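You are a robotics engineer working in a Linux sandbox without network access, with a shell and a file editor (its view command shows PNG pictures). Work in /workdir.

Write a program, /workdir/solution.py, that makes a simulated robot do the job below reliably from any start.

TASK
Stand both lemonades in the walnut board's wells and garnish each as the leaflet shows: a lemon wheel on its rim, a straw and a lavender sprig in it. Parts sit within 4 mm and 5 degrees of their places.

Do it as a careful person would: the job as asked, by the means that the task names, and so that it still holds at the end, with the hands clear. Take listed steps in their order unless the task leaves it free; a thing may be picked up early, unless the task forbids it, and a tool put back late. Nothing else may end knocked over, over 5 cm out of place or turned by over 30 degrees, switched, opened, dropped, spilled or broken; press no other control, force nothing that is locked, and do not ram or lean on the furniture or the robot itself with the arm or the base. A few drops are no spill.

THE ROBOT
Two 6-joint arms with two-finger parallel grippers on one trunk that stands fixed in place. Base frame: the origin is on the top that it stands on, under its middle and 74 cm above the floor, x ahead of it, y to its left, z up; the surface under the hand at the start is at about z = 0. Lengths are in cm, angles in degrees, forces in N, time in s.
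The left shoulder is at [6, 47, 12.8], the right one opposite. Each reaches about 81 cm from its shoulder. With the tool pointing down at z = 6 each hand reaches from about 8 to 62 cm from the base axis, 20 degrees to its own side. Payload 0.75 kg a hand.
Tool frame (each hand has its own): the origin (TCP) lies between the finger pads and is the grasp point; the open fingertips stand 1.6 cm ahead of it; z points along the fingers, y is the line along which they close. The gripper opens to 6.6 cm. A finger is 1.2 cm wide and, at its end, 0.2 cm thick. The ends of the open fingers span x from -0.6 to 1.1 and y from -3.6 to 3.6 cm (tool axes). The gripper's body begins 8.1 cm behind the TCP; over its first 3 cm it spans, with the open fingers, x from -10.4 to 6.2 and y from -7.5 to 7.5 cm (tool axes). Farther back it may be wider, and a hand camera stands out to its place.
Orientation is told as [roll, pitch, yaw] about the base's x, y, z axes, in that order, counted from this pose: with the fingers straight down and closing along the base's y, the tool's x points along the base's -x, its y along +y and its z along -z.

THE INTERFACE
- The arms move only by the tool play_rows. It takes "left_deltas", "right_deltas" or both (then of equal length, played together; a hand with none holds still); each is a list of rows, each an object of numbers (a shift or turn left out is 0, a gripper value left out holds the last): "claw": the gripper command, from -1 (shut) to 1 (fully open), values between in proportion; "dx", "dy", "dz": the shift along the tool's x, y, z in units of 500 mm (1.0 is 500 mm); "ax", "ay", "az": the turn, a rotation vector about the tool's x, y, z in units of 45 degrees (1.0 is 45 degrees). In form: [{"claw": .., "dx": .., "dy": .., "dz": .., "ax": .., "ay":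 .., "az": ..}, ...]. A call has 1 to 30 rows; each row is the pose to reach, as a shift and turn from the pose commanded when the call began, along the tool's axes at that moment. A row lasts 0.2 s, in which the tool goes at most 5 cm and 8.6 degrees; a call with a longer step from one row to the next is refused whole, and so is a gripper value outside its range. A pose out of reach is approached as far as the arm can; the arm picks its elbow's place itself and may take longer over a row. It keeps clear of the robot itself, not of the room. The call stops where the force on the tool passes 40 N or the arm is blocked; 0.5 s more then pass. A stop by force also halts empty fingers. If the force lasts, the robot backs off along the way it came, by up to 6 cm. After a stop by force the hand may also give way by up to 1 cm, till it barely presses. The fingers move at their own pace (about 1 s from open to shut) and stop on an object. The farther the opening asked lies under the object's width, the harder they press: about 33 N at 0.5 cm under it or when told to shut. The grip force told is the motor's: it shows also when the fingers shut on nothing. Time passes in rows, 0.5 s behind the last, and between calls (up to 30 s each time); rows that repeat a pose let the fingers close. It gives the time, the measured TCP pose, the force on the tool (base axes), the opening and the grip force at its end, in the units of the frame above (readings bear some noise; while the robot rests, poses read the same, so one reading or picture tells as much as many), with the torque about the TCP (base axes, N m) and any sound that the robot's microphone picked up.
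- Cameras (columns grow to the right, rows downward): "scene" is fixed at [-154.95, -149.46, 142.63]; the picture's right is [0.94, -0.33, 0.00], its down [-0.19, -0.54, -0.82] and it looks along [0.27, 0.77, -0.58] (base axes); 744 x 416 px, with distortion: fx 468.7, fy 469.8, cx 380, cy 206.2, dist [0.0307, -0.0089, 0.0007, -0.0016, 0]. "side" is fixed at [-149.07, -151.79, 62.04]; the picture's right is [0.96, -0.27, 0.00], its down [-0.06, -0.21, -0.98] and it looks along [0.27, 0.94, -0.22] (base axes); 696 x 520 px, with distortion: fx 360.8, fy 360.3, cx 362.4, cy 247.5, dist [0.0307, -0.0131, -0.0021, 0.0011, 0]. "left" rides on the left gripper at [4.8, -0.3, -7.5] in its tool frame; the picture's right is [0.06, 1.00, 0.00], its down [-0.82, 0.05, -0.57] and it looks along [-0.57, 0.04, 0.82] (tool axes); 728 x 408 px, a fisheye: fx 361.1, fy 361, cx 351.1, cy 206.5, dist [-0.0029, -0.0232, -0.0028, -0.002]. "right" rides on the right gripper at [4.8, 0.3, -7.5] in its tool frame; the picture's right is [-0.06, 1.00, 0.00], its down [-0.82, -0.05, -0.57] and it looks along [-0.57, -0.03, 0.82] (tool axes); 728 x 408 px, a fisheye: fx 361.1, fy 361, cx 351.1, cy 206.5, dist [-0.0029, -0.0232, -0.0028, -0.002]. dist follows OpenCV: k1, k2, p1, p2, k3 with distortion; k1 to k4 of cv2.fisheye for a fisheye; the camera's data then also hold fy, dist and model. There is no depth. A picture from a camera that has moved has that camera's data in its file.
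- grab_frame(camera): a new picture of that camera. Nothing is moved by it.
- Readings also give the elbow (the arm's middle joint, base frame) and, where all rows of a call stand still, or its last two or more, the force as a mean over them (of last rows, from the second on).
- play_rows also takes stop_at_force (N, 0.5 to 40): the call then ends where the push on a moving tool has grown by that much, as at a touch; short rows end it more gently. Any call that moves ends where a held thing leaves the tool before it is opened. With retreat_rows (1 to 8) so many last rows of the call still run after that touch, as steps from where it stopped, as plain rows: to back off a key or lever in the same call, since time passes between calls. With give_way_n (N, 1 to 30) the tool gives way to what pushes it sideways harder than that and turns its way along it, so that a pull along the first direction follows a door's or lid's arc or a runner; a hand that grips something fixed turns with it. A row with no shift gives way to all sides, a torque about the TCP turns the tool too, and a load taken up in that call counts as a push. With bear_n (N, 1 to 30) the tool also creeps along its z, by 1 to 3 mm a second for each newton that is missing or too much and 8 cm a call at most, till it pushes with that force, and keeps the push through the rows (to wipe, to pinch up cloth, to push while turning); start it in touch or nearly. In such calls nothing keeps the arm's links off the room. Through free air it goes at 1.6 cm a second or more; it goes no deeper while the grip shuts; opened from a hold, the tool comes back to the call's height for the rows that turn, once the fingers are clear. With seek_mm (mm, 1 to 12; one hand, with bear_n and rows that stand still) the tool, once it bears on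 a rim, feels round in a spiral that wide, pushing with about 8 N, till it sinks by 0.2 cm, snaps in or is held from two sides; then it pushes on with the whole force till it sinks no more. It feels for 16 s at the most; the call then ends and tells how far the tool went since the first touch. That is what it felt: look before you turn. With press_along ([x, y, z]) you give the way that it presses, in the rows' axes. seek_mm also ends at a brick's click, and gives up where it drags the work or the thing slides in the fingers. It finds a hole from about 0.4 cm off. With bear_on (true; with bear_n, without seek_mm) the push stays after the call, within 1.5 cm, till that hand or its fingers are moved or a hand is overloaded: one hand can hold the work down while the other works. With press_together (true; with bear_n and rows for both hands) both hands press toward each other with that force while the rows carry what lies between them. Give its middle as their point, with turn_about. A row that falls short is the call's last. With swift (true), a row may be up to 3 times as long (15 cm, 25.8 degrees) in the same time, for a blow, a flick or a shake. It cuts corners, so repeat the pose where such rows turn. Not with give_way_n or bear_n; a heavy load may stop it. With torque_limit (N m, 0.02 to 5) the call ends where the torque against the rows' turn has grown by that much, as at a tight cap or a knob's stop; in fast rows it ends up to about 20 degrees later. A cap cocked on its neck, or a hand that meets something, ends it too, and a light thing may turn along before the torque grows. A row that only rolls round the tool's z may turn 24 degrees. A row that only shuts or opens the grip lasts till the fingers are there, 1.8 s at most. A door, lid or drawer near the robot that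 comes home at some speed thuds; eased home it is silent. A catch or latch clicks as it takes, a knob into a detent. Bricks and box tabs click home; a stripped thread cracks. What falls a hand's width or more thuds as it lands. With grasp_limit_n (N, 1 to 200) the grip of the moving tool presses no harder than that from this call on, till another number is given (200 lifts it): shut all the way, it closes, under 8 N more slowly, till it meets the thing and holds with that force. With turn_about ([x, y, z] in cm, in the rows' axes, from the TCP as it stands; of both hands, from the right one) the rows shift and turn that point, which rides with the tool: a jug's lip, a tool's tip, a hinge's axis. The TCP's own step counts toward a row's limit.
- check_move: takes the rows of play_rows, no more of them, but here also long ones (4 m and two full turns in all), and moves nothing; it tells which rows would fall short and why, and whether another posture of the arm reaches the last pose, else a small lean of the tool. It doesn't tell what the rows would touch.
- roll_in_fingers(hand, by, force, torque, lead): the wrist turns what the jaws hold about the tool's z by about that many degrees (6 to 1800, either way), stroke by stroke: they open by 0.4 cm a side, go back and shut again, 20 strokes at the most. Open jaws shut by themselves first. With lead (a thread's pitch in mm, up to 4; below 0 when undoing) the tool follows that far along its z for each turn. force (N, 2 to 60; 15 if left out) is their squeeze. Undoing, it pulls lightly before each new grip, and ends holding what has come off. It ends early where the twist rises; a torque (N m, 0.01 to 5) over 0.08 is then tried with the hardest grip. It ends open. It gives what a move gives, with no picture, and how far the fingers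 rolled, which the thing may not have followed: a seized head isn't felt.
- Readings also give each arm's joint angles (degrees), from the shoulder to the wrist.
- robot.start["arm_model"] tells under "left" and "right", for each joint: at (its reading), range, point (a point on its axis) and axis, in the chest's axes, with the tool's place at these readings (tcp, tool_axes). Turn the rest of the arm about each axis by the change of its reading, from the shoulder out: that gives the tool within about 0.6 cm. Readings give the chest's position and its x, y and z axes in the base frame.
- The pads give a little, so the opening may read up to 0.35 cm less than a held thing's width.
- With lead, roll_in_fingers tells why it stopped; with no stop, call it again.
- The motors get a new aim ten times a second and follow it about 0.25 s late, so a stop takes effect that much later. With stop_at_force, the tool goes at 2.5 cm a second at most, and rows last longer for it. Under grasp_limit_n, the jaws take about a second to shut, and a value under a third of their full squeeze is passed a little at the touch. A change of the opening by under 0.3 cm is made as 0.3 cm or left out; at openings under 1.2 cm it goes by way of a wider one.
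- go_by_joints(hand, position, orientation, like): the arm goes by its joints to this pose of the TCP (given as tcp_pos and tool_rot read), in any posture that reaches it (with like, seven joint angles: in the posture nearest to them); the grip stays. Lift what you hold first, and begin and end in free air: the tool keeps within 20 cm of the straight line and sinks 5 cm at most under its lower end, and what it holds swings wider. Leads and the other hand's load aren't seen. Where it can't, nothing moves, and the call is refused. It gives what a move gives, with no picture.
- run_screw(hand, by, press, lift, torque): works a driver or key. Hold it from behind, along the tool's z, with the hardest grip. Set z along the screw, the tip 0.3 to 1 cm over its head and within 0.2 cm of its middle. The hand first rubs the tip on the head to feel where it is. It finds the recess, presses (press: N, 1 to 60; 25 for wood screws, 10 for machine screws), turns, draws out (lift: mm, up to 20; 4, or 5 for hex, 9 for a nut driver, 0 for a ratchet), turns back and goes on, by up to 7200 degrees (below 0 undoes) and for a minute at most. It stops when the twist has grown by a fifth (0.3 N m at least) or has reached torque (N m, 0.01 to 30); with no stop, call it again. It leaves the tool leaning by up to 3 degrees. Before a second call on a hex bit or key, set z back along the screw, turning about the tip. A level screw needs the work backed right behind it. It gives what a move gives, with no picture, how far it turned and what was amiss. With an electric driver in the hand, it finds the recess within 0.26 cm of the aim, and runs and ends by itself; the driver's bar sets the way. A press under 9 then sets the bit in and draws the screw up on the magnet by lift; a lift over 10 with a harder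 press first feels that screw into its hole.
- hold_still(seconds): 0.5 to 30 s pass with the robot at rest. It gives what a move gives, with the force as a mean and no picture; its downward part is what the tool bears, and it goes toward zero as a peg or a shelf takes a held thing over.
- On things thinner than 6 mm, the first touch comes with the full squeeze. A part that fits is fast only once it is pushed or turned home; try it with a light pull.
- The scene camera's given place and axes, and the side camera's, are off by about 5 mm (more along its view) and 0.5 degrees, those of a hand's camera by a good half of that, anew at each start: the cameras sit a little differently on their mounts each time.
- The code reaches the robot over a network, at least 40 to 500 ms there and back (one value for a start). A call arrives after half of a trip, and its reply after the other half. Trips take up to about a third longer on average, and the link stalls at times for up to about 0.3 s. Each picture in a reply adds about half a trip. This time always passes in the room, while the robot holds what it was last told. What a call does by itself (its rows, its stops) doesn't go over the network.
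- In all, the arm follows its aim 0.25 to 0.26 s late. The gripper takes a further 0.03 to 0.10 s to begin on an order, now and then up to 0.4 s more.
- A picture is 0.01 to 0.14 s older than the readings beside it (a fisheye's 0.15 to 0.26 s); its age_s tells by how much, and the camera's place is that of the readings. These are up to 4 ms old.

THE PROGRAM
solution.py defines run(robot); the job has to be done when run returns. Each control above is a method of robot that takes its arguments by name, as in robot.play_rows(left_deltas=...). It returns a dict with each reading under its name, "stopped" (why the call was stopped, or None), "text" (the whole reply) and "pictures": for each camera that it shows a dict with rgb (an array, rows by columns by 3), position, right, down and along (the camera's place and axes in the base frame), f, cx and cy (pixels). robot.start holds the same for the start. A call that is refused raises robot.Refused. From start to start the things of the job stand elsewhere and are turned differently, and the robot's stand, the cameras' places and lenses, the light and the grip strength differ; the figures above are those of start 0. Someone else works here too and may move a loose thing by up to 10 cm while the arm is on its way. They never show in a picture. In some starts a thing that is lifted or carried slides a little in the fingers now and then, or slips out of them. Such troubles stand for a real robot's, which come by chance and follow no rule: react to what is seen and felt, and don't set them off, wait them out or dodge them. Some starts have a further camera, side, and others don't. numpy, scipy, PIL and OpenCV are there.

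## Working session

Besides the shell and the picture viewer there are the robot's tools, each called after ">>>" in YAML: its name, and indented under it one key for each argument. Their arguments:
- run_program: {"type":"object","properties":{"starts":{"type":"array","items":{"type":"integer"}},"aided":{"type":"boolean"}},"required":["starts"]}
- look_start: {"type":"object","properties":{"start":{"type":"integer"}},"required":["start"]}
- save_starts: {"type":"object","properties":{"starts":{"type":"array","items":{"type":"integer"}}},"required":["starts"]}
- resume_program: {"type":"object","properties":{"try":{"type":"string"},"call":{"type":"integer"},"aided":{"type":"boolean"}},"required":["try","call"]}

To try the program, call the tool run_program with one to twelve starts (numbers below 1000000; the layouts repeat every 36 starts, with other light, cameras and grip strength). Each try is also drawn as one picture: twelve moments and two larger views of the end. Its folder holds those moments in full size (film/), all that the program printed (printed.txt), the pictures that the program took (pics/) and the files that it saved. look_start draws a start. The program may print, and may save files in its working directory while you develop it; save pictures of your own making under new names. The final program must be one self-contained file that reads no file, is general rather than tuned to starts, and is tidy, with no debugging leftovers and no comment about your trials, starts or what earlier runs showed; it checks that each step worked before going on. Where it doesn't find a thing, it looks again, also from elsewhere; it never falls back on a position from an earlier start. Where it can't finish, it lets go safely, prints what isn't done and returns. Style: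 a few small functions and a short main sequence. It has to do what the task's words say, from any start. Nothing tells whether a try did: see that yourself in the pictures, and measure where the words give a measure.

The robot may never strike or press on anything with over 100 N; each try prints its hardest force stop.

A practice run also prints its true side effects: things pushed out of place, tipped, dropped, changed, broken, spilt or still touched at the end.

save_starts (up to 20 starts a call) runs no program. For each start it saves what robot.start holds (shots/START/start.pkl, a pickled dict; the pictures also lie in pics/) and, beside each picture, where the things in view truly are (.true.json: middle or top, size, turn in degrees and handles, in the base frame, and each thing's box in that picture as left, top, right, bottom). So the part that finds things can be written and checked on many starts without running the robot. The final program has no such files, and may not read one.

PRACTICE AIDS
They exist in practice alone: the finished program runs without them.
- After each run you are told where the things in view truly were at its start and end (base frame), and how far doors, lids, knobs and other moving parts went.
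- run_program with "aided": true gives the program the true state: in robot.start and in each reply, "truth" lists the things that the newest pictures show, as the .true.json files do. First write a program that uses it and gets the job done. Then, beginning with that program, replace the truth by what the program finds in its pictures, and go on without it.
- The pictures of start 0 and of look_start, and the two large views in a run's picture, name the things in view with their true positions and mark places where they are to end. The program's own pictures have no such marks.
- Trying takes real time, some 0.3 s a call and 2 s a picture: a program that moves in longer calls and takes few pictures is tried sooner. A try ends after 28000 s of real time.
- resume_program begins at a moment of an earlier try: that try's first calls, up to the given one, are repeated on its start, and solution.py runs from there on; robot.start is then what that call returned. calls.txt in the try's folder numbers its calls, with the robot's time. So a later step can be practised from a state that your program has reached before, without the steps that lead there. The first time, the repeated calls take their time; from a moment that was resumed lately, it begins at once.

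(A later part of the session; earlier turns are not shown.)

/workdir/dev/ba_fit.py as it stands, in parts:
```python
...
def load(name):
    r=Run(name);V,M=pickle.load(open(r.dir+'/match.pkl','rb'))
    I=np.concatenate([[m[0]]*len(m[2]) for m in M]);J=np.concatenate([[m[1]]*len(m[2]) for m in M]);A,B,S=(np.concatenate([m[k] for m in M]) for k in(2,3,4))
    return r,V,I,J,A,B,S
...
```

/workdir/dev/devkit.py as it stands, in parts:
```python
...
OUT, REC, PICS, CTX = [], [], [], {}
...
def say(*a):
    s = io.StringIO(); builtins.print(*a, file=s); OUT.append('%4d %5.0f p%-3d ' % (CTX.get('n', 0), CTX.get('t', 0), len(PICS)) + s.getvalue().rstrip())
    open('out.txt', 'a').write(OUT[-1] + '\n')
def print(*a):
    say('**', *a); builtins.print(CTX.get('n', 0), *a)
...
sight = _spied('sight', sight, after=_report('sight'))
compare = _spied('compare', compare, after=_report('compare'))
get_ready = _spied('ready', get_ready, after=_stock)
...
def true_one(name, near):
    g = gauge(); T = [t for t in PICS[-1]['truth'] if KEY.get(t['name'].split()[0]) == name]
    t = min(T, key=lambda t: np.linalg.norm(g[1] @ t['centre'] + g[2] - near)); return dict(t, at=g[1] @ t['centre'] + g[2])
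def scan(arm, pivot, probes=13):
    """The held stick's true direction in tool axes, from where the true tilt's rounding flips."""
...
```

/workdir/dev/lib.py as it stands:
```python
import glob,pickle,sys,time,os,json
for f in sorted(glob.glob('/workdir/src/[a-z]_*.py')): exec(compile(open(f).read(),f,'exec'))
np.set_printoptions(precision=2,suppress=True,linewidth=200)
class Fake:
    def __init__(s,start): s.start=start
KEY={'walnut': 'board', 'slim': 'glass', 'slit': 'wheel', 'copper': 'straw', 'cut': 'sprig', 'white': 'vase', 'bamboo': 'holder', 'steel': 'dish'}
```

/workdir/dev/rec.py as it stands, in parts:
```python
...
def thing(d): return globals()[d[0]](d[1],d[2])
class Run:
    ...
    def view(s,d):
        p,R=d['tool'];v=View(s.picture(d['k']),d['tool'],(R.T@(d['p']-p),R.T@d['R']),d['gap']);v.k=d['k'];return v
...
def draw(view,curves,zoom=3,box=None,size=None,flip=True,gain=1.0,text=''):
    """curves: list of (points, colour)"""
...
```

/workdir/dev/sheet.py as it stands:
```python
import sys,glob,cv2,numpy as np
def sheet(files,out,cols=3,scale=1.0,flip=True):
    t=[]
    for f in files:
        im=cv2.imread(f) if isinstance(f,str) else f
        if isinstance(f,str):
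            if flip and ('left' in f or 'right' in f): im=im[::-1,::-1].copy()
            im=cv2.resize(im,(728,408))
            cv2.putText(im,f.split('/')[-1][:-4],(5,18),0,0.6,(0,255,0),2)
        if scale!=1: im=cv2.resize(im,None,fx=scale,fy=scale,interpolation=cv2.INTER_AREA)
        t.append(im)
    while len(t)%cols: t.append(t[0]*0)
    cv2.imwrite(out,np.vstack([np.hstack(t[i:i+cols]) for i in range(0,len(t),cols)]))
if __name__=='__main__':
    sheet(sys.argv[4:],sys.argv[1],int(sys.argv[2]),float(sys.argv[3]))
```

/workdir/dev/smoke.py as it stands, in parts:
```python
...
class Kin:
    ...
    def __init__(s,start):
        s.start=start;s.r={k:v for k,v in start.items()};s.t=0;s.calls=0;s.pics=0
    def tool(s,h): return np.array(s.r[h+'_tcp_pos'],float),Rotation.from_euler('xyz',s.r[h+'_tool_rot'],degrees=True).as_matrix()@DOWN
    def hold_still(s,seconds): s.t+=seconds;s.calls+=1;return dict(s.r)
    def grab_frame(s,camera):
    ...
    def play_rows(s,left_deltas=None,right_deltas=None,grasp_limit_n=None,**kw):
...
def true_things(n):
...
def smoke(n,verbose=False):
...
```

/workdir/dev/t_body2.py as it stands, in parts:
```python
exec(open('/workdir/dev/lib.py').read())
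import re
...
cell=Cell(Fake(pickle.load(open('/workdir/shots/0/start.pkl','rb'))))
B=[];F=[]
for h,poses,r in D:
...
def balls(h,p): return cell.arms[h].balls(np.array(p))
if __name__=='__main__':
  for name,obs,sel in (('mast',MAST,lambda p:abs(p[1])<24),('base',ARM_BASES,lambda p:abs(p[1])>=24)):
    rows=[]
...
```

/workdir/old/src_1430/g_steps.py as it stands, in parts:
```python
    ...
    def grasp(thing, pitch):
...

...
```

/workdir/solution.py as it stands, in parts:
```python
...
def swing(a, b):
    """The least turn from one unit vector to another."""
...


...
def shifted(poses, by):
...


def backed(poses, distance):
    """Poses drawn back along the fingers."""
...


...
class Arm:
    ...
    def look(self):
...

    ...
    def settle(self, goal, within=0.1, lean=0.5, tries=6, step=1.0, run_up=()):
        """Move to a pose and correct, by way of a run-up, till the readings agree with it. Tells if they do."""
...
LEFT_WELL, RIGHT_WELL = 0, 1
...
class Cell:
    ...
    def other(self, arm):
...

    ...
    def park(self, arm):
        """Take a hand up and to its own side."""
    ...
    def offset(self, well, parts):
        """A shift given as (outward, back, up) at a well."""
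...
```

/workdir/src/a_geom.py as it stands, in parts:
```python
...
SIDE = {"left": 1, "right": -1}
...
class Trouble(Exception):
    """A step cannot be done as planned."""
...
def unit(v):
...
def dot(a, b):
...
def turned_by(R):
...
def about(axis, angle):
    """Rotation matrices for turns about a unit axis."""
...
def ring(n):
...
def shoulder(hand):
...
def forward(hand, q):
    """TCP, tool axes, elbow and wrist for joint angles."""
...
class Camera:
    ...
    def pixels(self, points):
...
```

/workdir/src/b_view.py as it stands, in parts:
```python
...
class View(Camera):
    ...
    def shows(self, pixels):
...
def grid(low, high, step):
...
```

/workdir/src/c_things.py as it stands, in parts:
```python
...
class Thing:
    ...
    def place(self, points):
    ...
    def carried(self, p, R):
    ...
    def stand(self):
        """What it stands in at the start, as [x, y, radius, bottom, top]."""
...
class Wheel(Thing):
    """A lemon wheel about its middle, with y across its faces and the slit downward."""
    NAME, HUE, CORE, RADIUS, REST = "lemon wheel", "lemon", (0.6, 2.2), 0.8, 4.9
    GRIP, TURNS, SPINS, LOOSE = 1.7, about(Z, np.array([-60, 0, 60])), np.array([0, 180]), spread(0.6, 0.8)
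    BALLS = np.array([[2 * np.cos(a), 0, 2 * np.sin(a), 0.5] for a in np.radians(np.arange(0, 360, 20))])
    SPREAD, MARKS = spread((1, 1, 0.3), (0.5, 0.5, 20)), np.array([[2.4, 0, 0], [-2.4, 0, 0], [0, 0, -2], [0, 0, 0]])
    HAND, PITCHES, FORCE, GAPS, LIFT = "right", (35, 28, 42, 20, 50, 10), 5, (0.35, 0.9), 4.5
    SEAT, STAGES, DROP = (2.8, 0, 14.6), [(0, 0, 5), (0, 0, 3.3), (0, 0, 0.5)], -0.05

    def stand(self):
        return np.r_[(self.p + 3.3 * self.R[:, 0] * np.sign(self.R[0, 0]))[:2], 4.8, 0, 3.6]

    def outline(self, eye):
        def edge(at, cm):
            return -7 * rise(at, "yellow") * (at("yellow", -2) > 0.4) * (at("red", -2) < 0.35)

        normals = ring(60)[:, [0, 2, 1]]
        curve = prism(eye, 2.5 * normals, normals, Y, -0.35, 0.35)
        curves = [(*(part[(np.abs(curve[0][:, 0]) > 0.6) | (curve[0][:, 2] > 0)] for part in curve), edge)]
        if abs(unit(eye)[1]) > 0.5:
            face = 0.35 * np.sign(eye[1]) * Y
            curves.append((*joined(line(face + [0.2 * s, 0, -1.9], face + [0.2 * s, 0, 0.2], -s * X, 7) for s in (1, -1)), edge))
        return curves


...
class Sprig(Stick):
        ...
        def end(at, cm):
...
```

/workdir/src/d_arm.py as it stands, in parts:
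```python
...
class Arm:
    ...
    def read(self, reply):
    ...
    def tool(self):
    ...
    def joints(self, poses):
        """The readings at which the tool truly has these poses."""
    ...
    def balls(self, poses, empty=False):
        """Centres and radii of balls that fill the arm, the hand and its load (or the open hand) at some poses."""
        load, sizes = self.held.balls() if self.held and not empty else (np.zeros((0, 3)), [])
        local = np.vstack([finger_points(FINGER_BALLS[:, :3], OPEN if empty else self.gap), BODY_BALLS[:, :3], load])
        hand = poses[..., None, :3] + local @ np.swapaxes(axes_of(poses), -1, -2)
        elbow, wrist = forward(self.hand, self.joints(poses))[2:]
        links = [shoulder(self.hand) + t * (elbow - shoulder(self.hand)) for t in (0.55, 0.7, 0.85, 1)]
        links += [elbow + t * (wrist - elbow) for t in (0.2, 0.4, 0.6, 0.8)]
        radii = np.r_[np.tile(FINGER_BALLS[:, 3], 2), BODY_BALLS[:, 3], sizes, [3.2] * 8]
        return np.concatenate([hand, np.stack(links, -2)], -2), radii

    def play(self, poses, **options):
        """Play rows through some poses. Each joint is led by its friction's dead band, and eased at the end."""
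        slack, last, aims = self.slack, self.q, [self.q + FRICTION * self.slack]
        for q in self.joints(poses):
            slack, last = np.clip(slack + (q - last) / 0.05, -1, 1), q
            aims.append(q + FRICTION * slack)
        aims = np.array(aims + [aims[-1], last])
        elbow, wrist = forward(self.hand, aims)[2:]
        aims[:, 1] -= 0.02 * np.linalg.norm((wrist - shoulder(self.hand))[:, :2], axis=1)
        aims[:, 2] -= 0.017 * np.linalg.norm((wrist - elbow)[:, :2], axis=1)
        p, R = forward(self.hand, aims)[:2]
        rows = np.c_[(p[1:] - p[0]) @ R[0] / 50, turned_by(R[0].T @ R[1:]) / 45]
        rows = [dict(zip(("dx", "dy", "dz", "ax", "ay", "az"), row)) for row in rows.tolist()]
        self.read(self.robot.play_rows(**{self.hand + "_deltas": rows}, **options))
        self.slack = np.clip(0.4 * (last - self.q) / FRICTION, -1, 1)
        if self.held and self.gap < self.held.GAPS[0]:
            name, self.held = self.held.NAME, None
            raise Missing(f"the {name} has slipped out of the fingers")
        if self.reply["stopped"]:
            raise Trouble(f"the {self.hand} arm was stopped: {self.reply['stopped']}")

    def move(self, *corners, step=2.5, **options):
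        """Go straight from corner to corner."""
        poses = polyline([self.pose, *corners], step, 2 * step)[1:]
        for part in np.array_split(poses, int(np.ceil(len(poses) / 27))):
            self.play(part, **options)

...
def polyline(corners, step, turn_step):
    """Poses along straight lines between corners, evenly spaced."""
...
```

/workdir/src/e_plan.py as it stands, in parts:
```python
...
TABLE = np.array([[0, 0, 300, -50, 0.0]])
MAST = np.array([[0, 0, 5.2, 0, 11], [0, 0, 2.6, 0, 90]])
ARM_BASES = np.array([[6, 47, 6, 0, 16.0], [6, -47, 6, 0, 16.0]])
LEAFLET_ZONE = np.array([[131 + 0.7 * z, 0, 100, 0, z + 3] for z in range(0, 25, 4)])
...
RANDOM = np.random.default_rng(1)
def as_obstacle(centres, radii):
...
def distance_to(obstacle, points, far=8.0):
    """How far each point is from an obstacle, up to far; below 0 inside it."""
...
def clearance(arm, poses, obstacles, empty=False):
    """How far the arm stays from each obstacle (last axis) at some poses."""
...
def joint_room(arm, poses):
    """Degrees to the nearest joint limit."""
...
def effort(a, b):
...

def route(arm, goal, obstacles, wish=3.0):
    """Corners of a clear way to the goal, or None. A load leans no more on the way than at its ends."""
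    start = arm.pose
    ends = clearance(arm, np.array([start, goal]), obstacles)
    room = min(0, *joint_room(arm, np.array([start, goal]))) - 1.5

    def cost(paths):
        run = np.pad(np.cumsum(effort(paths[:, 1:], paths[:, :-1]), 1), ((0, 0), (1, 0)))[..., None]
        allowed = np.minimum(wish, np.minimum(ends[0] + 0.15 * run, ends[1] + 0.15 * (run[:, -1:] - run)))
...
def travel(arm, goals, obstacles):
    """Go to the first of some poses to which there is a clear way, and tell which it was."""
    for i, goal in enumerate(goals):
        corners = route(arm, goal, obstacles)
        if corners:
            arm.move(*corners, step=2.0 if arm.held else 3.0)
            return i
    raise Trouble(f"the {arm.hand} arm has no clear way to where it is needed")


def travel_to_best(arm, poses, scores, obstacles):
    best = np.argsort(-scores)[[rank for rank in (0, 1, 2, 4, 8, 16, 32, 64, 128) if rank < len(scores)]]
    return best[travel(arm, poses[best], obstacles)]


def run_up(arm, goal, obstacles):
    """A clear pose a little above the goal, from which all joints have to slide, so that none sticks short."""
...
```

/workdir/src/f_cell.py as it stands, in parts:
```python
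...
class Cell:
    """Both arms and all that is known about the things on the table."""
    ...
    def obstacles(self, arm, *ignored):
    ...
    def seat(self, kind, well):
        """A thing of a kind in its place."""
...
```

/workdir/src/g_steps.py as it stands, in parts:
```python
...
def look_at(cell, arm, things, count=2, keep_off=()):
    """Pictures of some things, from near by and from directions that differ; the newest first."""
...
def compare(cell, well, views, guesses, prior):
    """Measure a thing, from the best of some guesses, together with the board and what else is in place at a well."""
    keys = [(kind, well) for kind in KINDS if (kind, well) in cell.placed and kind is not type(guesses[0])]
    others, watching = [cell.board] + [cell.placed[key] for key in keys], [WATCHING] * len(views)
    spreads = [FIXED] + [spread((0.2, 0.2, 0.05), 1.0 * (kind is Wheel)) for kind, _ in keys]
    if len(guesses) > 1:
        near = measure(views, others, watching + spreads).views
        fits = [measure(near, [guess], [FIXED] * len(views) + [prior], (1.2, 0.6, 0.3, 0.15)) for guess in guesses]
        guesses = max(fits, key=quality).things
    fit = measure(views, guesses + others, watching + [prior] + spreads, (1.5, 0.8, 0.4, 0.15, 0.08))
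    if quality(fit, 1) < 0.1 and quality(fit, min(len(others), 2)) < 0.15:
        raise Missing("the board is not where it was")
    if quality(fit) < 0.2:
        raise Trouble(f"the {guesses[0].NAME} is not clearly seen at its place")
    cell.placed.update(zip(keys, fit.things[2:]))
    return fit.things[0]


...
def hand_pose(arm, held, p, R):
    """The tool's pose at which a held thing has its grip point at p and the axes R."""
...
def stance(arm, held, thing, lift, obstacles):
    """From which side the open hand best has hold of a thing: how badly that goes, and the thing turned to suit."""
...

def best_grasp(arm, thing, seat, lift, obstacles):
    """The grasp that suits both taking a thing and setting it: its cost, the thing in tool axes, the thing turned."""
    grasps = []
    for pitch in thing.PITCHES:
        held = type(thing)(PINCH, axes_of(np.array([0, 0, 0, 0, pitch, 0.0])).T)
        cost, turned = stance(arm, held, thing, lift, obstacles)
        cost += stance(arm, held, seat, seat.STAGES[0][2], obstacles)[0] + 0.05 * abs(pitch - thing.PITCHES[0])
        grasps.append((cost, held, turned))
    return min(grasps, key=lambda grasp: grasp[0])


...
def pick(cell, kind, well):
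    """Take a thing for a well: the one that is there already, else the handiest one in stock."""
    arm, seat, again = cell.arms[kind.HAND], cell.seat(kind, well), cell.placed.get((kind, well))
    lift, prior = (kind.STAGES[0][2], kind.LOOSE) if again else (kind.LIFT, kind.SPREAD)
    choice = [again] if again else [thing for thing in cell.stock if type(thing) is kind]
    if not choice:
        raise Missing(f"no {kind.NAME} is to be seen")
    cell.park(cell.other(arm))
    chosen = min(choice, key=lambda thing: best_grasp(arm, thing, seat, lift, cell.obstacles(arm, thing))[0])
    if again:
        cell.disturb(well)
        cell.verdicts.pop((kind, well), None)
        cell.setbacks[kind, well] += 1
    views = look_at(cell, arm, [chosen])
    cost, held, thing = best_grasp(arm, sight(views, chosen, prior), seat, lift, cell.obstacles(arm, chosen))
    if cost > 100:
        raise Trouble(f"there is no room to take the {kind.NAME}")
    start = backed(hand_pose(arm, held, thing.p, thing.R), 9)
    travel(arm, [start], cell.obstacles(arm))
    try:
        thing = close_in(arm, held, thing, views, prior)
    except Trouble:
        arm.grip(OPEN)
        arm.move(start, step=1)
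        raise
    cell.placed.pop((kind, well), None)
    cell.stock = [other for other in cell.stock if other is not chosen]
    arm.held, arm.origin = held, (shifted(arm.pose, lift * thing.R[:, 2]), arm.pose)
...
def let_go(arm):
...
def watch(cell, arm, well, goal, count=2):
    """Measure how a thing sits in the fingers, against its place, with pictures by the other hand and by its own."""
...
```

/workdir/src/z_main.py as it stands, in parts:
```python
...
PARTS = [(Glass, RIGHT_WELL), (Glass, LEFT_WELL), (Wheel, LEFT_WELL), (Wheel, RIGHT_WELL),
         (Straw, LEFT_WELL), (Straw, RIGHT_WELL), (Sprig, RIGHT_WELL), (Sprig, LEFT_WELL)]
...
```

```bash
cd /workdir; cat > dev/t_body3.py <<'E'
exec(open('/workdir/dev/t_body2.py').read().split("if __name__")[0])
def pack(L):
    C=np.array([balls(h,p)[0]*[1,SIDE[h],1] for h,p in L]);return C,balls(*L[0])[1]
CF,r=pack(F);CB,_=pack([(h,b) for h,a,b in B])
# carve: how deep each voxel lies in a ball of a free pose
def carve(G): 
    from scipy.spatial import cKDTree
    d=np.full(len(G),9.)
    for i in range(len(r)): d=np.minimum(d,cKDTree(CF[:,i]).query(G)[0]-r[i])
    return d
ims=[]
for z in (6,12,18,24,30,36,42,48):
    g=grid((-16,-8),(16,16),.25);d=carve(np.c_[g.reshape(-1,2),np.full(g.size//2,z)]).reshape(g.shape[:2])
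    im=cv2.applyColorMap(np.clip(128+d*30,0,255).astype(np.uint8),cv2.COLORMAP_JET);im[np.abs(d)<.13]=0;im[64,:]//=2;im[:,32]//=2
    im=cv2.resize(im,None,fx=1.6,fy=1.6);cv2.putText(im,f'z{z}',(2,12),0,.45,(255,255,255));ims.append(im)
top=np.hstack(ims);ims=[]
for z in (4,8,11,14,17,20,23,26):
    g=grid((-10,31),(22,55),.25);d=carve(np.c_[g.reshape(-1,2),np.full(g.size//2,z)]).reshape(g.shape[:2])
    im=cv2.applyColorMap(np.clip(128+d*30,0,255).astype(np.uint8),cv2.COLORMAP_JET);im[np.abs(d)<.13]=0;im[64,:]//=2;im[:,64]//=2
    im=cv2.resize(im,None,fx=1.6,fy=1.6);cv2.putText(im,f'z{z}',(2,12),0,.45,(255,255,255));ims.append(im)
cv2.imwrite('/tmp/carve.png',np.vstack([top,np.hstack(ims)]))
E
python3 dev/t_body3.py
```

```text
(no output)
```

View /tmp/carve.png

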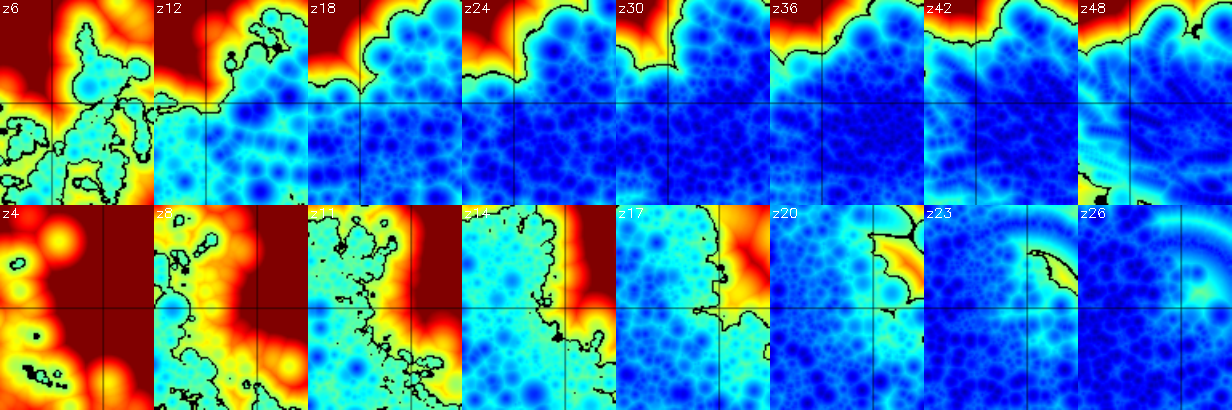

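```bash
cd /workdir; cat > dev/t_body4.py <<'E'
exec(open('/workdir/dev/t_body2.py').read().split("if __name__")[0])
M=[(h,(a+b)/2) for h,a,b in B if abs(b[1])<24];C=np.array([balls(h,p)[0] for h,p in M]);r=balls(*M[0])[1]
def f(x): return (np.hypot(C[...,0]-x[0]-x[3]*(C[...,2]-30),C[...,1]-x[1])-r).min(1)-x[2]
x=least_squares(f,[-7,0,3,0],loss='soft_l1').x;print(x,np.percentile(f(x),[0,5,25,50,75,95,100]))
i=(np.hypot(C[...,0]-x[0],C[...,1]-x[1])-r).argmin(1);z=C[np.arange(len(C)),i,2]
for a in range(0,56,8): s=(z>a)&(z<a+8);print(a,s.sum(),np.percentile(f(x)[s],[0,50,100]) if s.any() else '')
for j in np.unique(i): print(j,(i==j).sum(),np.percentile(f(x)[i==j],[0,50,100]),end=' | ')
exec(open('/workdir/dev/rec.py').read())
R=Run('021_start2');ims=[]
for r_ in R.rec[::3]:
    for d in r_['views'][:2]:
        v=R.view(d);P=np.array([[0,0,10.],[-7,0,10]])
        if v.shows(v.pixels(P)).all() and len(ims)<4 and all(abs(d['k']-k)>15 for k,_ in ims):
            cyl=lambda o:np.vstack([np.r_[c[:2],z]+c[2]*ring(24) for c in o for z in np.arange(c[3],min(c[4],50),5)])
            ims.append((d['k'],draw(v,[(cyl(MAST),(0,255,0)),(cyl(np.array([[x[0],0,2,0,50]])),(0,0,255))],.8,box=(0,0,728,408),flip=False)))
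cv2.imwrite('/tmp/mast.png',np.vstack([np.hstack([ims[0][1],ims[1][1]]),np.hstack([ims[2][1],ims[3][1]])]))
E
python3 dev/t_body4.py
```

```text
[-7.14  0.02  1.82 -0.35] [-1.75 -0.87 -0.38  0.    0.39  0.97  2.88]
0 3 [0.77 1.14 1.82]
8 10 [-0.66  0.33  2.88]
16 40 [-1.75 -0.05  1.25]
24 67 [-1.4  -0.05  1.85]
32 43 [-1.18 -0.05  0.92]
40 14 [-0.75  0.42  1.57]
48 2 [-0.73 -0.54 -0.35]
0 10 [-0.49  0.28  0.9 ] | 3 4 [-0.41 -0.25  0.71] | 4 3 [-0.1   0.18  0.4 ] | 5 3 [-0.09  0.07  0.39] | 6 4 [-0.57  0.01  0.15] | 7 3 [-0.13  0.09  0.35] | 8 5 [-0.72  0.22  2.88] | 9 17 [-0.49  0.01  2.12] | 12 5 [-0.1   0.45  1.08] | 13 4 [-0.66  0.02  0.07] | 14 1 [-0.14 -0.14 -0.14] | 15 1 [-0.02 -0.02 -0.02] | 16 2 [-0.56 -0.04  0.48] | 17 7 [-0.34  0.02  0.66] | 18 20 [-1.75 -0.11  0.51] | 21 19 [-1.11 -0.36  0.78] | 22 6 [-0.82 -0.18  0.5 ] | 23 44 [-0.84  0.15  1.46] | 24 2 [-0.52 -0.45 -0.37] | 26 18 [-1.4  -0.7   1.57] | 34 1 [1.85 1.85 1.85] | 
```

View /tmp/mast.png

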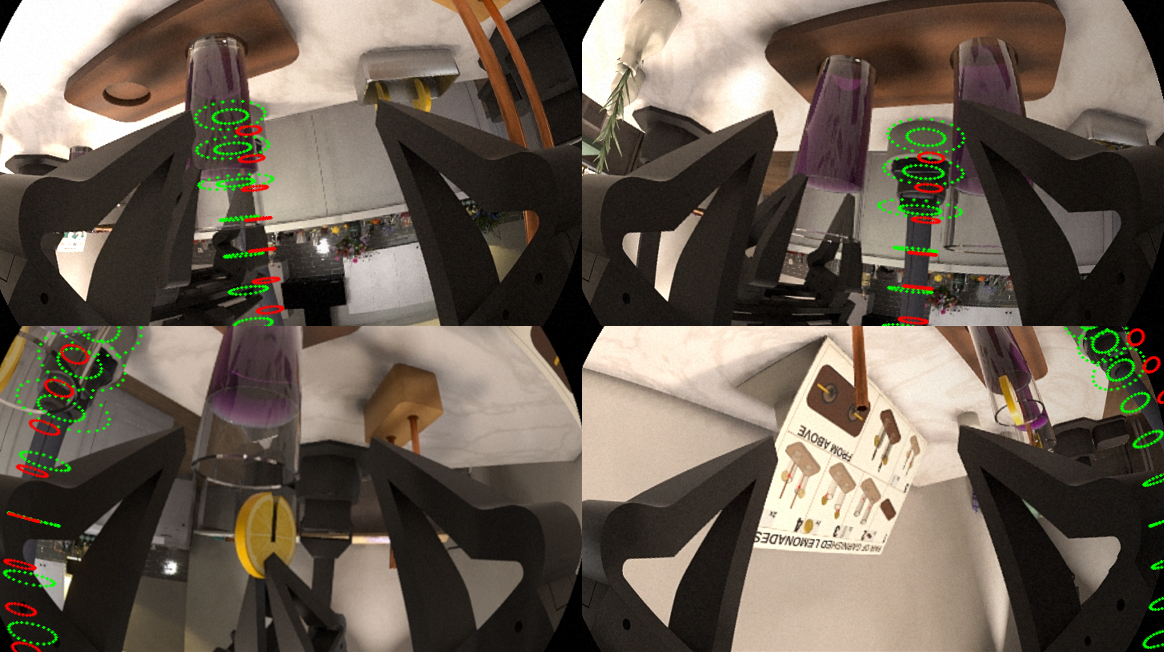

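```bash
cd /workdir; cat > dev/t_body5.py <<'E'
exec(open('/workdir/dev/t_body2.py').read().split("if __name__")[0])
M=[(h,(a+b)/2) for h,a,b in B if abs(b[1])>=24];C=np.array([balls(h,p)[0]*[1,SIDE[h],1] for h,p in M])[:,:27];r=balls(*M[0])[1][:27]
q1=np.array([cell.arms[h].joints(p)[0] for h,p in M]);q2=np.array([cell.arms[h].joints(p)[1] for h,p in M])
def cyl(P,x):
    s=np.hypot(P[...,0]-x[0],P[...,1]-x[1])-x[2];o=P[...,2]-x[3];return np.hypot(np.maximum(s,0),np.maximum(o,0))+np.minimum(np.maximum(s,o),0)
def f(x): return (cyl(C,x)-r).min(1)
x=least_squares(f,[6,47,6,16],loss='soft_l1').x;print(x,np.percentile(f(x),[0,5,25,50,75,95,100]))
# capsule along the upper arm + cylinder
el=np.array([forward('left',cell.arms[h].joints(p))[2] for h,p in M]);sh=shoulder('left')
def g(x):
    u=unit(el-sh)[:,None];t=np.clip(dot(C-sh,u),0,30);return np.minimum((np.linalg.norm(C-sh-t[...,None]*u,axis=-1)-x[4]-r).min(1),(cyl(C,x)-r).min(1))
x=least_squares(g,[6,47,6,14,4],loss='soft_l1').x;print(x,np.percentile(g(x),[0,5,25,50,75,95,100]))
# sphere-swept segment across the shoulder
def k(x):
    L=np.einsum('nij,nbi->nbj',about(Z,-q1),C-sh);d=np.abs(L-[x[0],0,x[1]])-x[2:5];return np.minimum(((np.linalg.norm(np.maximum(d,0),axis=-1)+np.minimum(d.max(-1),0))-r).min(1),(cyl(C,[6,47,x[5],x[6]])-r).min(1))
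x=least_squares(k,[0,0,4,5,4,6,8],loss='soft_l1').x;print(x,np.percentile(k(x),[0,5,25,50,75,95,100]))
a=cell.arms['right'];p=np.array([3,-33,10.5,-10,34,2.]);c,rr=a.balls(p);d=distance_to(ARM_BASES,c)-rr;print(d.argmin(),d.min(),c[d.argmin()])
E
python3 dev/t_body5.py
```

```text
[ 6.47 46.14  5.38 15.99] [-3.42 -2.3  -1.1  -0.09  1.12  2.53  4.38]
[ 4.31 50.04 13.42  8.9   4.59] [-2.68 -1.64 -0.53  0.06  0.46  1.1   1.95]
[-8692.32     5.49  8698.82    11.99    -0.93    10.74     8.37] [-1.62 -0.82 -0.29  0.    0.3   0.89  1.68]
15 3.1476579666137696 [  0.91 -37.76  15.01]
```

```bash
cd /workdir; cat >> dev/t_body5.py <<'E'
for R_,top in ((8,18),(9,18),(10,18),(11,18),(9,19),(10,19)): print(R_,top,np.percentile(f([6,47,R_,top]),[50,90,95,99,100]))
L=np.einsum('nij,nbi->nbj',about(Z,-q1),C-sh);i=(cyl(C,[6,47,9,18])-r).argmin(1);P=L[np.arange(len(L)),i]+[0,0,12.8];s=r[i]<.8
print(np.c_[P[s],q2[s]][np.argsort(P[s][:,2])].round(0)[::3].tolist())
E
python3 dev/t_body5.py | tail -7; ls shots | wc -l; python3 - <<'E'
import cv2,glob
im=cv2.imread('/workdir/start0/pics/000_side.png');print(im.shape)
fs=sorted(glob.glob('/workdir/runs/021_start2/film/*'));print(fs[:3]);im=cv2.imread(fs[0]);print(im.shape)
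cv2.imwrite('/tmp/a.png',cv2.resize(im[80:330,480:744],None,fx=3,fy=3,interpolation=cv2.INTER_CUBIC))
E
```

```text
8 18 [-2.12  0.15  0.57  1.38  2.46]
9 18 [-2.65 -0.63  0.11  0.53  1.46]
10 18 [-3.41 -1.26 -0.64  0.48  0.51]
11 18 [-3.85 -1.8  -1.27  0.18  0.51]
9 19 [-3.12 -0.9  -0.43  0.38  1.46]
10 19 [-3.65 -1.63 -0.93 -0.47  0.46]
[[8.0, -1.0, 9.0, -9.0], [6.0, -2.0, 10.0, -16.0], [9.0, 3.0, 11.0, 4.0], [5.0, 2.0, 12.0, -15.0], [5.0, -0.0, 12.0, -19.0], [5.0, 3.0, 12.0, -35.0], [4.0, -1.0, 13.0, -23.0], [4.0, 1.0, 13.0, -19.0], [4.0, -3.0, 14.0, -29.0], [3.0, -4.0, 14.0, -60.0], [3.0, 1.0, 14.0, -42.0], [7.0, -7.0, 14.0, -10.0], [2.0, -5.0, 15.0, -33.0], [5.0, -3.0, 15.0, -35.0], [3.0, 4.0, 15.0, -43.0], [2.0, -5.0, 15.0, -68.0], [6.0, 3.0, 16.0, -47.0], [0.0, -6.0, 16.0, -65.0], [2.0, -1.0, 16.0, -63.0], [1.0, 2.0, 16.0, -59.0], [0.0, 7.0, 16.0, -58.0], [6.0, 0.0, 16.0, -54.0], [3.0, -5.0, 16.0, -55.0], [5.0, -9.0, 16.0, -34.0], [-0.0, -8.0, 17.0, -39.0], [0.0, 6.0, 17.0, -51.0], [0.0, -7.0, 18.0, -24.0], [2.0, -3.0, 19.0, -36.0]]
36
(520, 696, 3)
['/workdir/runs/021_start2/film/00_0s.png', '/workdir/runs/021_start2/film/01_50s.png', '/workdir/runs/021_start2/film/02_108s.png']
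(400, 640, 3)
```

View /tmp/a.png

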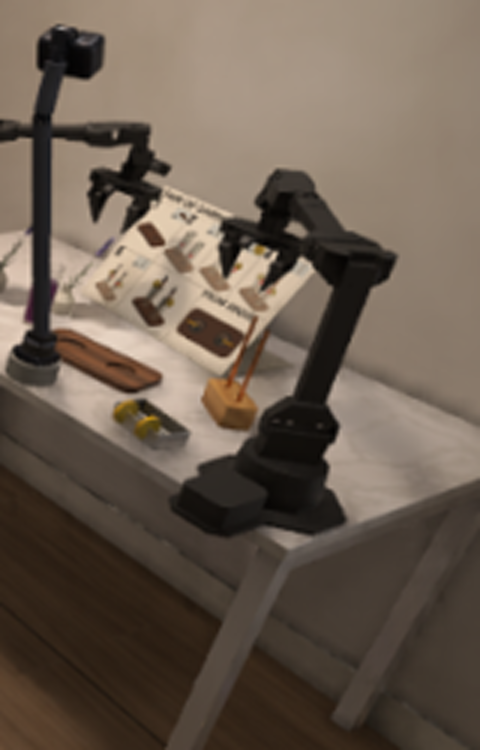

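```bash
cd /workdir; python3 - <<'E'
s=open('src/e_plan.py').read()
s=s.replace('''MAST = np.array([[0, 0, 5.2, 0, 11], [0, 0, 2.6, 0, 90]])
ARM_BASES = np.array([[6, 47, 6, 0, 16.0], [6, -47, 6, 0, 16.0]])''','''MAST = np.array([[0, 0, 5.2, 0, 12]] + [[2.8 - 0.35 * z, 0, 3.2, z, z + 4] for z in range(12, 70, 4)])
ARM_BASES = np.array([[x, y, radius, 0, top] for x, radius, top in ((6, 10, 18.0), (-7, 8, 9)) for y in (47, -47)])''')
s=s.replace('''        if corners:
            arm.move''','''        if corners and arm.can_follow(corners):
            arm.move''')
open('src/e_plan.py','w').write(s)
s=open('src/d_arm.py').read()
s=s.replace("for t in (0.55, 0.7, 0.85, 1)]","for t in (0.8, 1)]").replace("[3.2] * 8]","[3.2] * 6]")
s=s.replace('''    def play(self, poses, **options):
        """Play rows through some poses. Each joint is led by its friction's dead band, and eased at the end."""
''','''    def rows(self, joints):
        """The rows that lead from the first of some joint angles through the others."""
        p, R = forward(self.hand, joints)[:2]
        rows = np.c_[(p[1:] - p[0]) @ R[0] / 50, turned_by(R[0].T @ R[1:]) / 45]
        return {self.hand + "_deltas": [dict(zip(("dx", "dy", "dz", "ax", "ay", "az"), row)) for row in rows.tolist()]}

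    def can_follow(self, corners):
        """Whether the robot keeps clear of itself on a way."""
        poses = polyline([self.pose, *corners], 1, 2)
        poses = poses[np.unique(np.linspace(0, len(poses) - 1, 31).astype(int))]
        return "fall short" not in self.robot.check_move(**self.rows(self.joints(poses)))["text"]

    def play(self, poses):
        """Play rows through some poses. Each joint is led by its friction's dead band, and eased at the end."""
''')
s=s.replace('''        p, R = forward(self.hand, aims)[:2]
        rows = np.c_[(p[1:] - p[0]) @ R[0] / 50, turned_by(R[0].T @ R[1:]) / 45]
        rows = [dict(zip(("dx", "dy", "dz", "ax", "ay", "az"), row)) for row in rows.tolist()]
        self.read(self.robot.play_rows(**{self.hand + "_deltas": rows}, **options))
''','''        self.read(self.robot.play_rows(**self.rows(aims)))
''')
s=s.replace('''            raise Trouble(f"the {self.hand} arm was stopped: {self.reply['stopped']}")
''','''            raise Trouble(f"the {self.hand} arm was stopped: {self.reply['stopped']}")
        if "out of reach" in self.reply["text"] and np.linalg.norm(self.tool[0] - poses[-1, :3]) > 0.5:
            raise Trouble(f"the {self.hand} arm falls short of its aim")
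''')
s=s.replace("def move(self, *corners, step=2.5, **options):","def move(self, *corners, step=2.5):").replace("self.play(part, **options)","self.play(part)")
open('src/d_arm.py','w').write(s)
s=open('dev/smoke.py').read()
s=s.replace("    def hold_still(","    def check_move(s,**k): return {'text':''}\n    def hold_still(").replace("s.t=0;s.calls=0","s.r['text']='';s.t=0;s.calls=0")
open('dev/smoke.py','w').write(s)
E
cat > dev/t_grasp.py <<'E'
exec(open('/workdir/dev/smoke.py').read().split("def smoke")[0])
for n in range(36):
    cell=Cell(Fake(pickle.load(open(f'/workdir/shots/{n}/start.pkl','rb'))));cell.board,things=true_things(n);cell.stock=list(things);cell.stands=[t.stand()[None] for t in things]
    for a in cell.arms.values(): a.q=a.joints(np.array([19,38*SIDE[a.hand],33,-50*SIDE[a.hand],10,0.]))
    out=[]
    for kind,well in PARTS:
        arm=cell.arms[kind.HAND];seat=cell.seat(kind,well);c=[(best_grasp(arm,t,seat,kind.LIFT,cell.obstacles(arm,t)),t) for t in cell.stock if type(t) is kind]
        cell.placed[kind,well]=seat
        if not c: out.append('none');continue
        g,t=min(c,key=lambda x:x[0][0]);cell.stock.remove(t);p=hand_pose(arm,g[1],g[2].p,g[2].R)
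        if g[0]>22: out.append(f'{kind.__name__} {g[0]:.0f} {p.round(0)} clear {clearance(arm,p,[ARM_BASES,MAST],True)}')
    if out: print(n,*out)
E
python3 dev/t_grasp.py
```

```text
1 Wheel 131 [  6. -32.   6.  -4.  50.   0.] clear [-0.69  4.  ]
13 Wheel 23 [  8. -14.   6. 156.  35.  -0.] clear [4. 4.]
15 Wheel 133 [  2. -33.   6. 210.  28.   0.] clear [-1.15  4.  ]
31 Wheel 25 [  2. -31.   6.  12.  50.  -0.] clear [0.24 4.  ]
33 none
```

```bash
cd /workdir; python3 - <<'E'
s=open('src/e_plan.py').read()
s=s.replace("((6, 10, 18.0), (-7, 8, 9))","((6, 8, 17.0), (-7, 8, 9))")
a=s.index("def route(");b=s.index("def travel_to_best")
s=s[:a]+'''def routes(arm, goal, obstacles):
    """Corners of clear ways to the goal, ever more roundabout. A load leans no more on the way than at its ends."""
    start = arm.pose
    ends = clearance(arm, np.array([start, goal]), obstacles)
    room = min(0, *joint_room(arm, np.array([start, goal]))) - 1.5

    def cost(paths, shyness=0.15):
        run = np.pad(np.cumsum(effort(paths[:, 1:], paths[:, :-1]), 1), ((0, 0), (1, 0)))[..., None]
        needed, wished = (np.minimum(ends[0] + k * run, ends[1] + k * (run[:, -1:] - run)) for k in (0.15, shyness))
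        clear = clearance(arm, paths, obstacles)
        strain = np.maximum(room - joint_room(arm, paths), 0).max(1)
        strain += np.abs(np.diff(arm.joints(paths), axis=1)).max((1, 2)) > 90
        tight = np.maximum(np.minimum(wished, 3) - clear, 0).max(2)
        safe = (strain == 0) & np.all(clear > np.minimum(needed - 0.25, 1.2), (1, 2))
        return run[:, -1, 0] + 30 * tight.max(1) ** 2 + 60 * np.mean(tight, 1) + 20 * strain + 100 * ~safe, safe

    price, safe = cost(polyline([start, goal], 1, 3)[None])
    if safe[0] and price[0] < effort(start, goal) + 3:
        yield [goal]
    stray = np.array([6, 6, 5, 25, 10, 8]) * ([1, 1, 1, 1, 0, 0] if arm.held else 1)
    for boldness, shyness in ((1, 0.15), (1.5, 0.4), (2, 0.8)):
        lifted = np.linspace(start, goal, 3) + np.multiply.outer([0, 4, 8, 13, 18], [0, 0, 1, 0, 0, 0])[:, None]
        elite = np.vstack([lifted, np.linspace(start, goal, 5)[None, 1:4]])
        for scale in np.geomspace(boldness, 0.12, 9):
            noise = RANDOM.normal(size=(100, 3, 6)) * (RANDOM.random((100, 3, 1)) < 0.6)
            vias = np.vstack([elite, elite[RANDOM.integers(len(elite), size=100)] + noise * stray * scale])
            corners = np.concatenate([np.tile(start, (len(vias), 1, 1)), vias, np.tile(goal, (len(vias), 1, 1))], 1)
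            paths = np.linspace(corners[:, :-1], corners[:, 1:], 8, endpoint=False, axis=2).reshape(len(vias), -1, 6)
            elite = vias[np.argsort(cost(np.concatenate([paths, corners[:, -1:]], 1), shyness)[0])[:10]]
        for vias in elite:
            if cost(polyline([start, *vias, goal], 0.8, 3)[None])[1][0]:
                yield [*vias, goal]
                break


def travel(arm, goals, obstacles):
    """Go to the first of some goals to which there is a clear way, and tell which it was.

    A goal is a pose, or a pose followed by others that the arm must be able to go on to from there.
    """
    for i, (goal, *beyond) in enumerate(map(np.atleast_2d, goals)):
        for corners in routes(arm, goal, obstacles):
            if arm.can_follow(corners + beyond):
                arm.move(*corners, step=2.0 if arm.held else 3.0)
                return i
    raise Trouble(f"the {arm.hand} arm has no clear way to where it is needed")


'''+s[b:]
open('src/e_plan.py','w').write(s)
s=open('src/g_steps.py').read()
s=s.replace('''def best_grasp(arm, thing, seat, lift, obstacles):
    """The grasp that suits both taking a thing and setting it: its cost, the thing in tool axes, the thing turned."""''','''def grasps_for(arm, thing, seat, lift, obstacles):
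    """Grasps for both taking a thing and setting it, the best first: cost, the thing in tool axes, the thing turned."""''')
s=s.replace("return min(grasps, key=lambda grasp: grasp[0])","return sorted(grasps, key=lambda grasp: grasp[0])")
s=s.replace("best_grasp(arm, thing, seat, lift, cell.obstacles(arm, thing))[0])","grasps_for(arm, thing, seat, lift, cell.obstacles(arm, thing))[0][0])")
s=s.replace('''    cost, held, thing = best_grasp(arm, sight(views, chosen, prior), seat, lift, cell.obstacles(arm, chosen))
    if cost > 100:
        raise Trouble(f"there is no room to take the {kind.NAME}")
    start = backed(hand_pose(arm, held, thing.p, thing.R), 9)
    travel(arm, [start], cell.obstacles(arm))
''','''    thing = sight(views, chosen, prior)
    grasps = [grasp for cost, *grasp in grasps_for(arm, thing, seat, lift, cell.obstacles(arm, chosen)) if cost < 100]
    poses = [hand_pose(arm, held, turned.p, turned.R) for held, turned in grasps]
    ways = [(backed(pose, 9), pose, shifted(pose, lift * thing.R[:, 2])) for pose in poses]
    (held, thing), start = grasps[travel(arm, ways, cell.obstacles(arm))], arm.pose
''')
open('src/g_steps.py','w').write(s)
s=open('src/c_things.py').read()
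s=s.replace('"right", (35, 28, 42, 20, 50, 10), 5,','"right", (35, 28, 42, 20, 50, 10, 58, 0), 5,')
open('src/c_things.py','w').write(s)
s=open('dev/t_grasp.py').read()
s=s.replace("best_grasp(arm,t,seat,kind.LIFT,cell.obstacles(arm,t))","grasps_for(arm,t,seat,kind.LIFT,cell.obstacles(arm,t))[0]")
open('dev/t_grasp.py','w').write(s)
E
cat > dev/lab2.py <<'E'


# lab: where the lean error of a stick comes from
def lab_lean(cell, kind, well):
    arm = cell.arms[kind.HAND]; pick(cell, kind, well)
    def pose_at(stage): return hand_pose(arm, arm.held, cell.seat(kind, well).p + cell.offset(well, np.array(stage)), axes)
    axes = stance(arm, arm.held, cell.seat(kind, well), 16.5, cell.obstacles(arm))[1].R
    high = kind.STAGES[0]
    def note(tag, d): REC.append(dict(tag='dir', what=tag, kind=kind.__name__, d=d, q=arm.q, tool=arm.tool, views=[], k=len(PICS))); say('DIR', tag, kind.__name__, np.degrees((arm.tool[1] @ d)[:2]), 'q', arm.q)
    def station(tag, stage, count):
        goal = pose_at(stage); arm.settle(goal, .15, .2, 6, .7, run_up(arm, goal, cell.obstacles(arm)))
        k = len(PICS)
        try:
            if tag == 'low':
                arm.held, held = None, arm.held
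                try: views = look_at(cell, cell.other(arm), [held.carried(*arm.tool), cell.placed[Glass, well]], count, [as_obstacle(*held.carried(*arm.tool).balls())]) + [arm.look()]
                finally: arm.held = held
                CTX['tag'] = 'low'; compare(cell, well, views, [held.carried(*arm.tool)], kind.LOOSE); REC[-1]['other_axes'] = [getattr(v, 'other_axes', None) for v in views]
            else: watch(cell, arm, well, arm.pose, count); note(tag + ' seen', arm.held.R[:, 2])
        except Trouble as t: say('trouble', t)
        d = scan(arm, 0, 11); note(tag + ' true', d); return d
    travel(arm, [pose_at(high)], cell.obstacles(arm)); station('hover', high, 5)
    side = np.array([-5.2, 0, 0]); cell.park(cell.other(arm))
    arm.move(pose_at(side + 16.5 * Z)); arm.move(pose_at(side + 2 * Z), step=1); station('beside', side + .6 * Z, 5)
    cell.park(cell.other(arm)); arm.move(pose_at(side + 16.5 * Z), step=1); arm.settle(pose_at(16.5 * Z), .15); arm.settle(pose_at(1.5 * Z), .15, step=.6)
    d = station('low', .7 * Z, 4)
    D = swing(arm.held.R[:, 2], d); arm.held = kind(arm.held.p, D @ arm.held.R)
    goal = pose_at(kind.DROP * Z); arm.settle(goal, np.array([.15, .15, .1]), .13, 25, .7, run_up(arm, goal, cell.obstacles(arm))); arm.look()
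    say('BEFORE', true_one(kind.__name__, arm.held.carried(*arm.tool).place(11 * Z)))
    cell.placed[kind, well] = t = arm.held.carried(*arm.tool); let_go(arm); arm.look(); say('AFTER', true_one(kind.__name__, t.place(11 * Z)))
def work(cell):
    get_ready(cell)
    for _ in range(6):
        try:
            if not cell.arms['left'].held: pick(cell, Glass, RIGHT_WELL)
            arm = cell.arms['left']; place(cell, arm, RIGHT_WELL); break
        except Trouble as t: say('trouble', t)
    lab_lean(cell, Sprig, RIGHT_WELL)
    lab_lean(cell, Straw, RIGHT_WELL)
E
sed -i 's/if quality(fit) < 0.2:/if quality(fit) < 0.1:/' src/g_steps.py
cat src/[a-z]_*.py dev/lab2.py dev/devkit.py > solution.py; python3 -m py_compile solution.py; python3 dev/t_grasp.py; python3 dev/smoke.py 1 15
```

```text
13 Wheel 23 [  8. -14.   6. 156.  35.  -0.] clear [4. 4.]
33 none
1 | placed 8 ok 8 setbacks 0 t 725 calls 489 pics 135 cpu 46 | lavend w1 z40.2 apart 27 dist [26, 21] elev [-29, -14] [1.0, 1.0] | lavend w0 z40.2 apart 16 dist [26, 31] elev [-23, -15] [1.0, 1.0]
15 | placed 8 ok 8 setbacks 0 t 777 calls 495 pics 135 cpu 47 | straw w0 z36.8 apart 158 dist [16, 27] elev [-23, -17] [1.0, 1.0] | straw w1 z36.8 apart 28 dist [27, 17] elev [-9, -6] [1.0, 1.0]
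```

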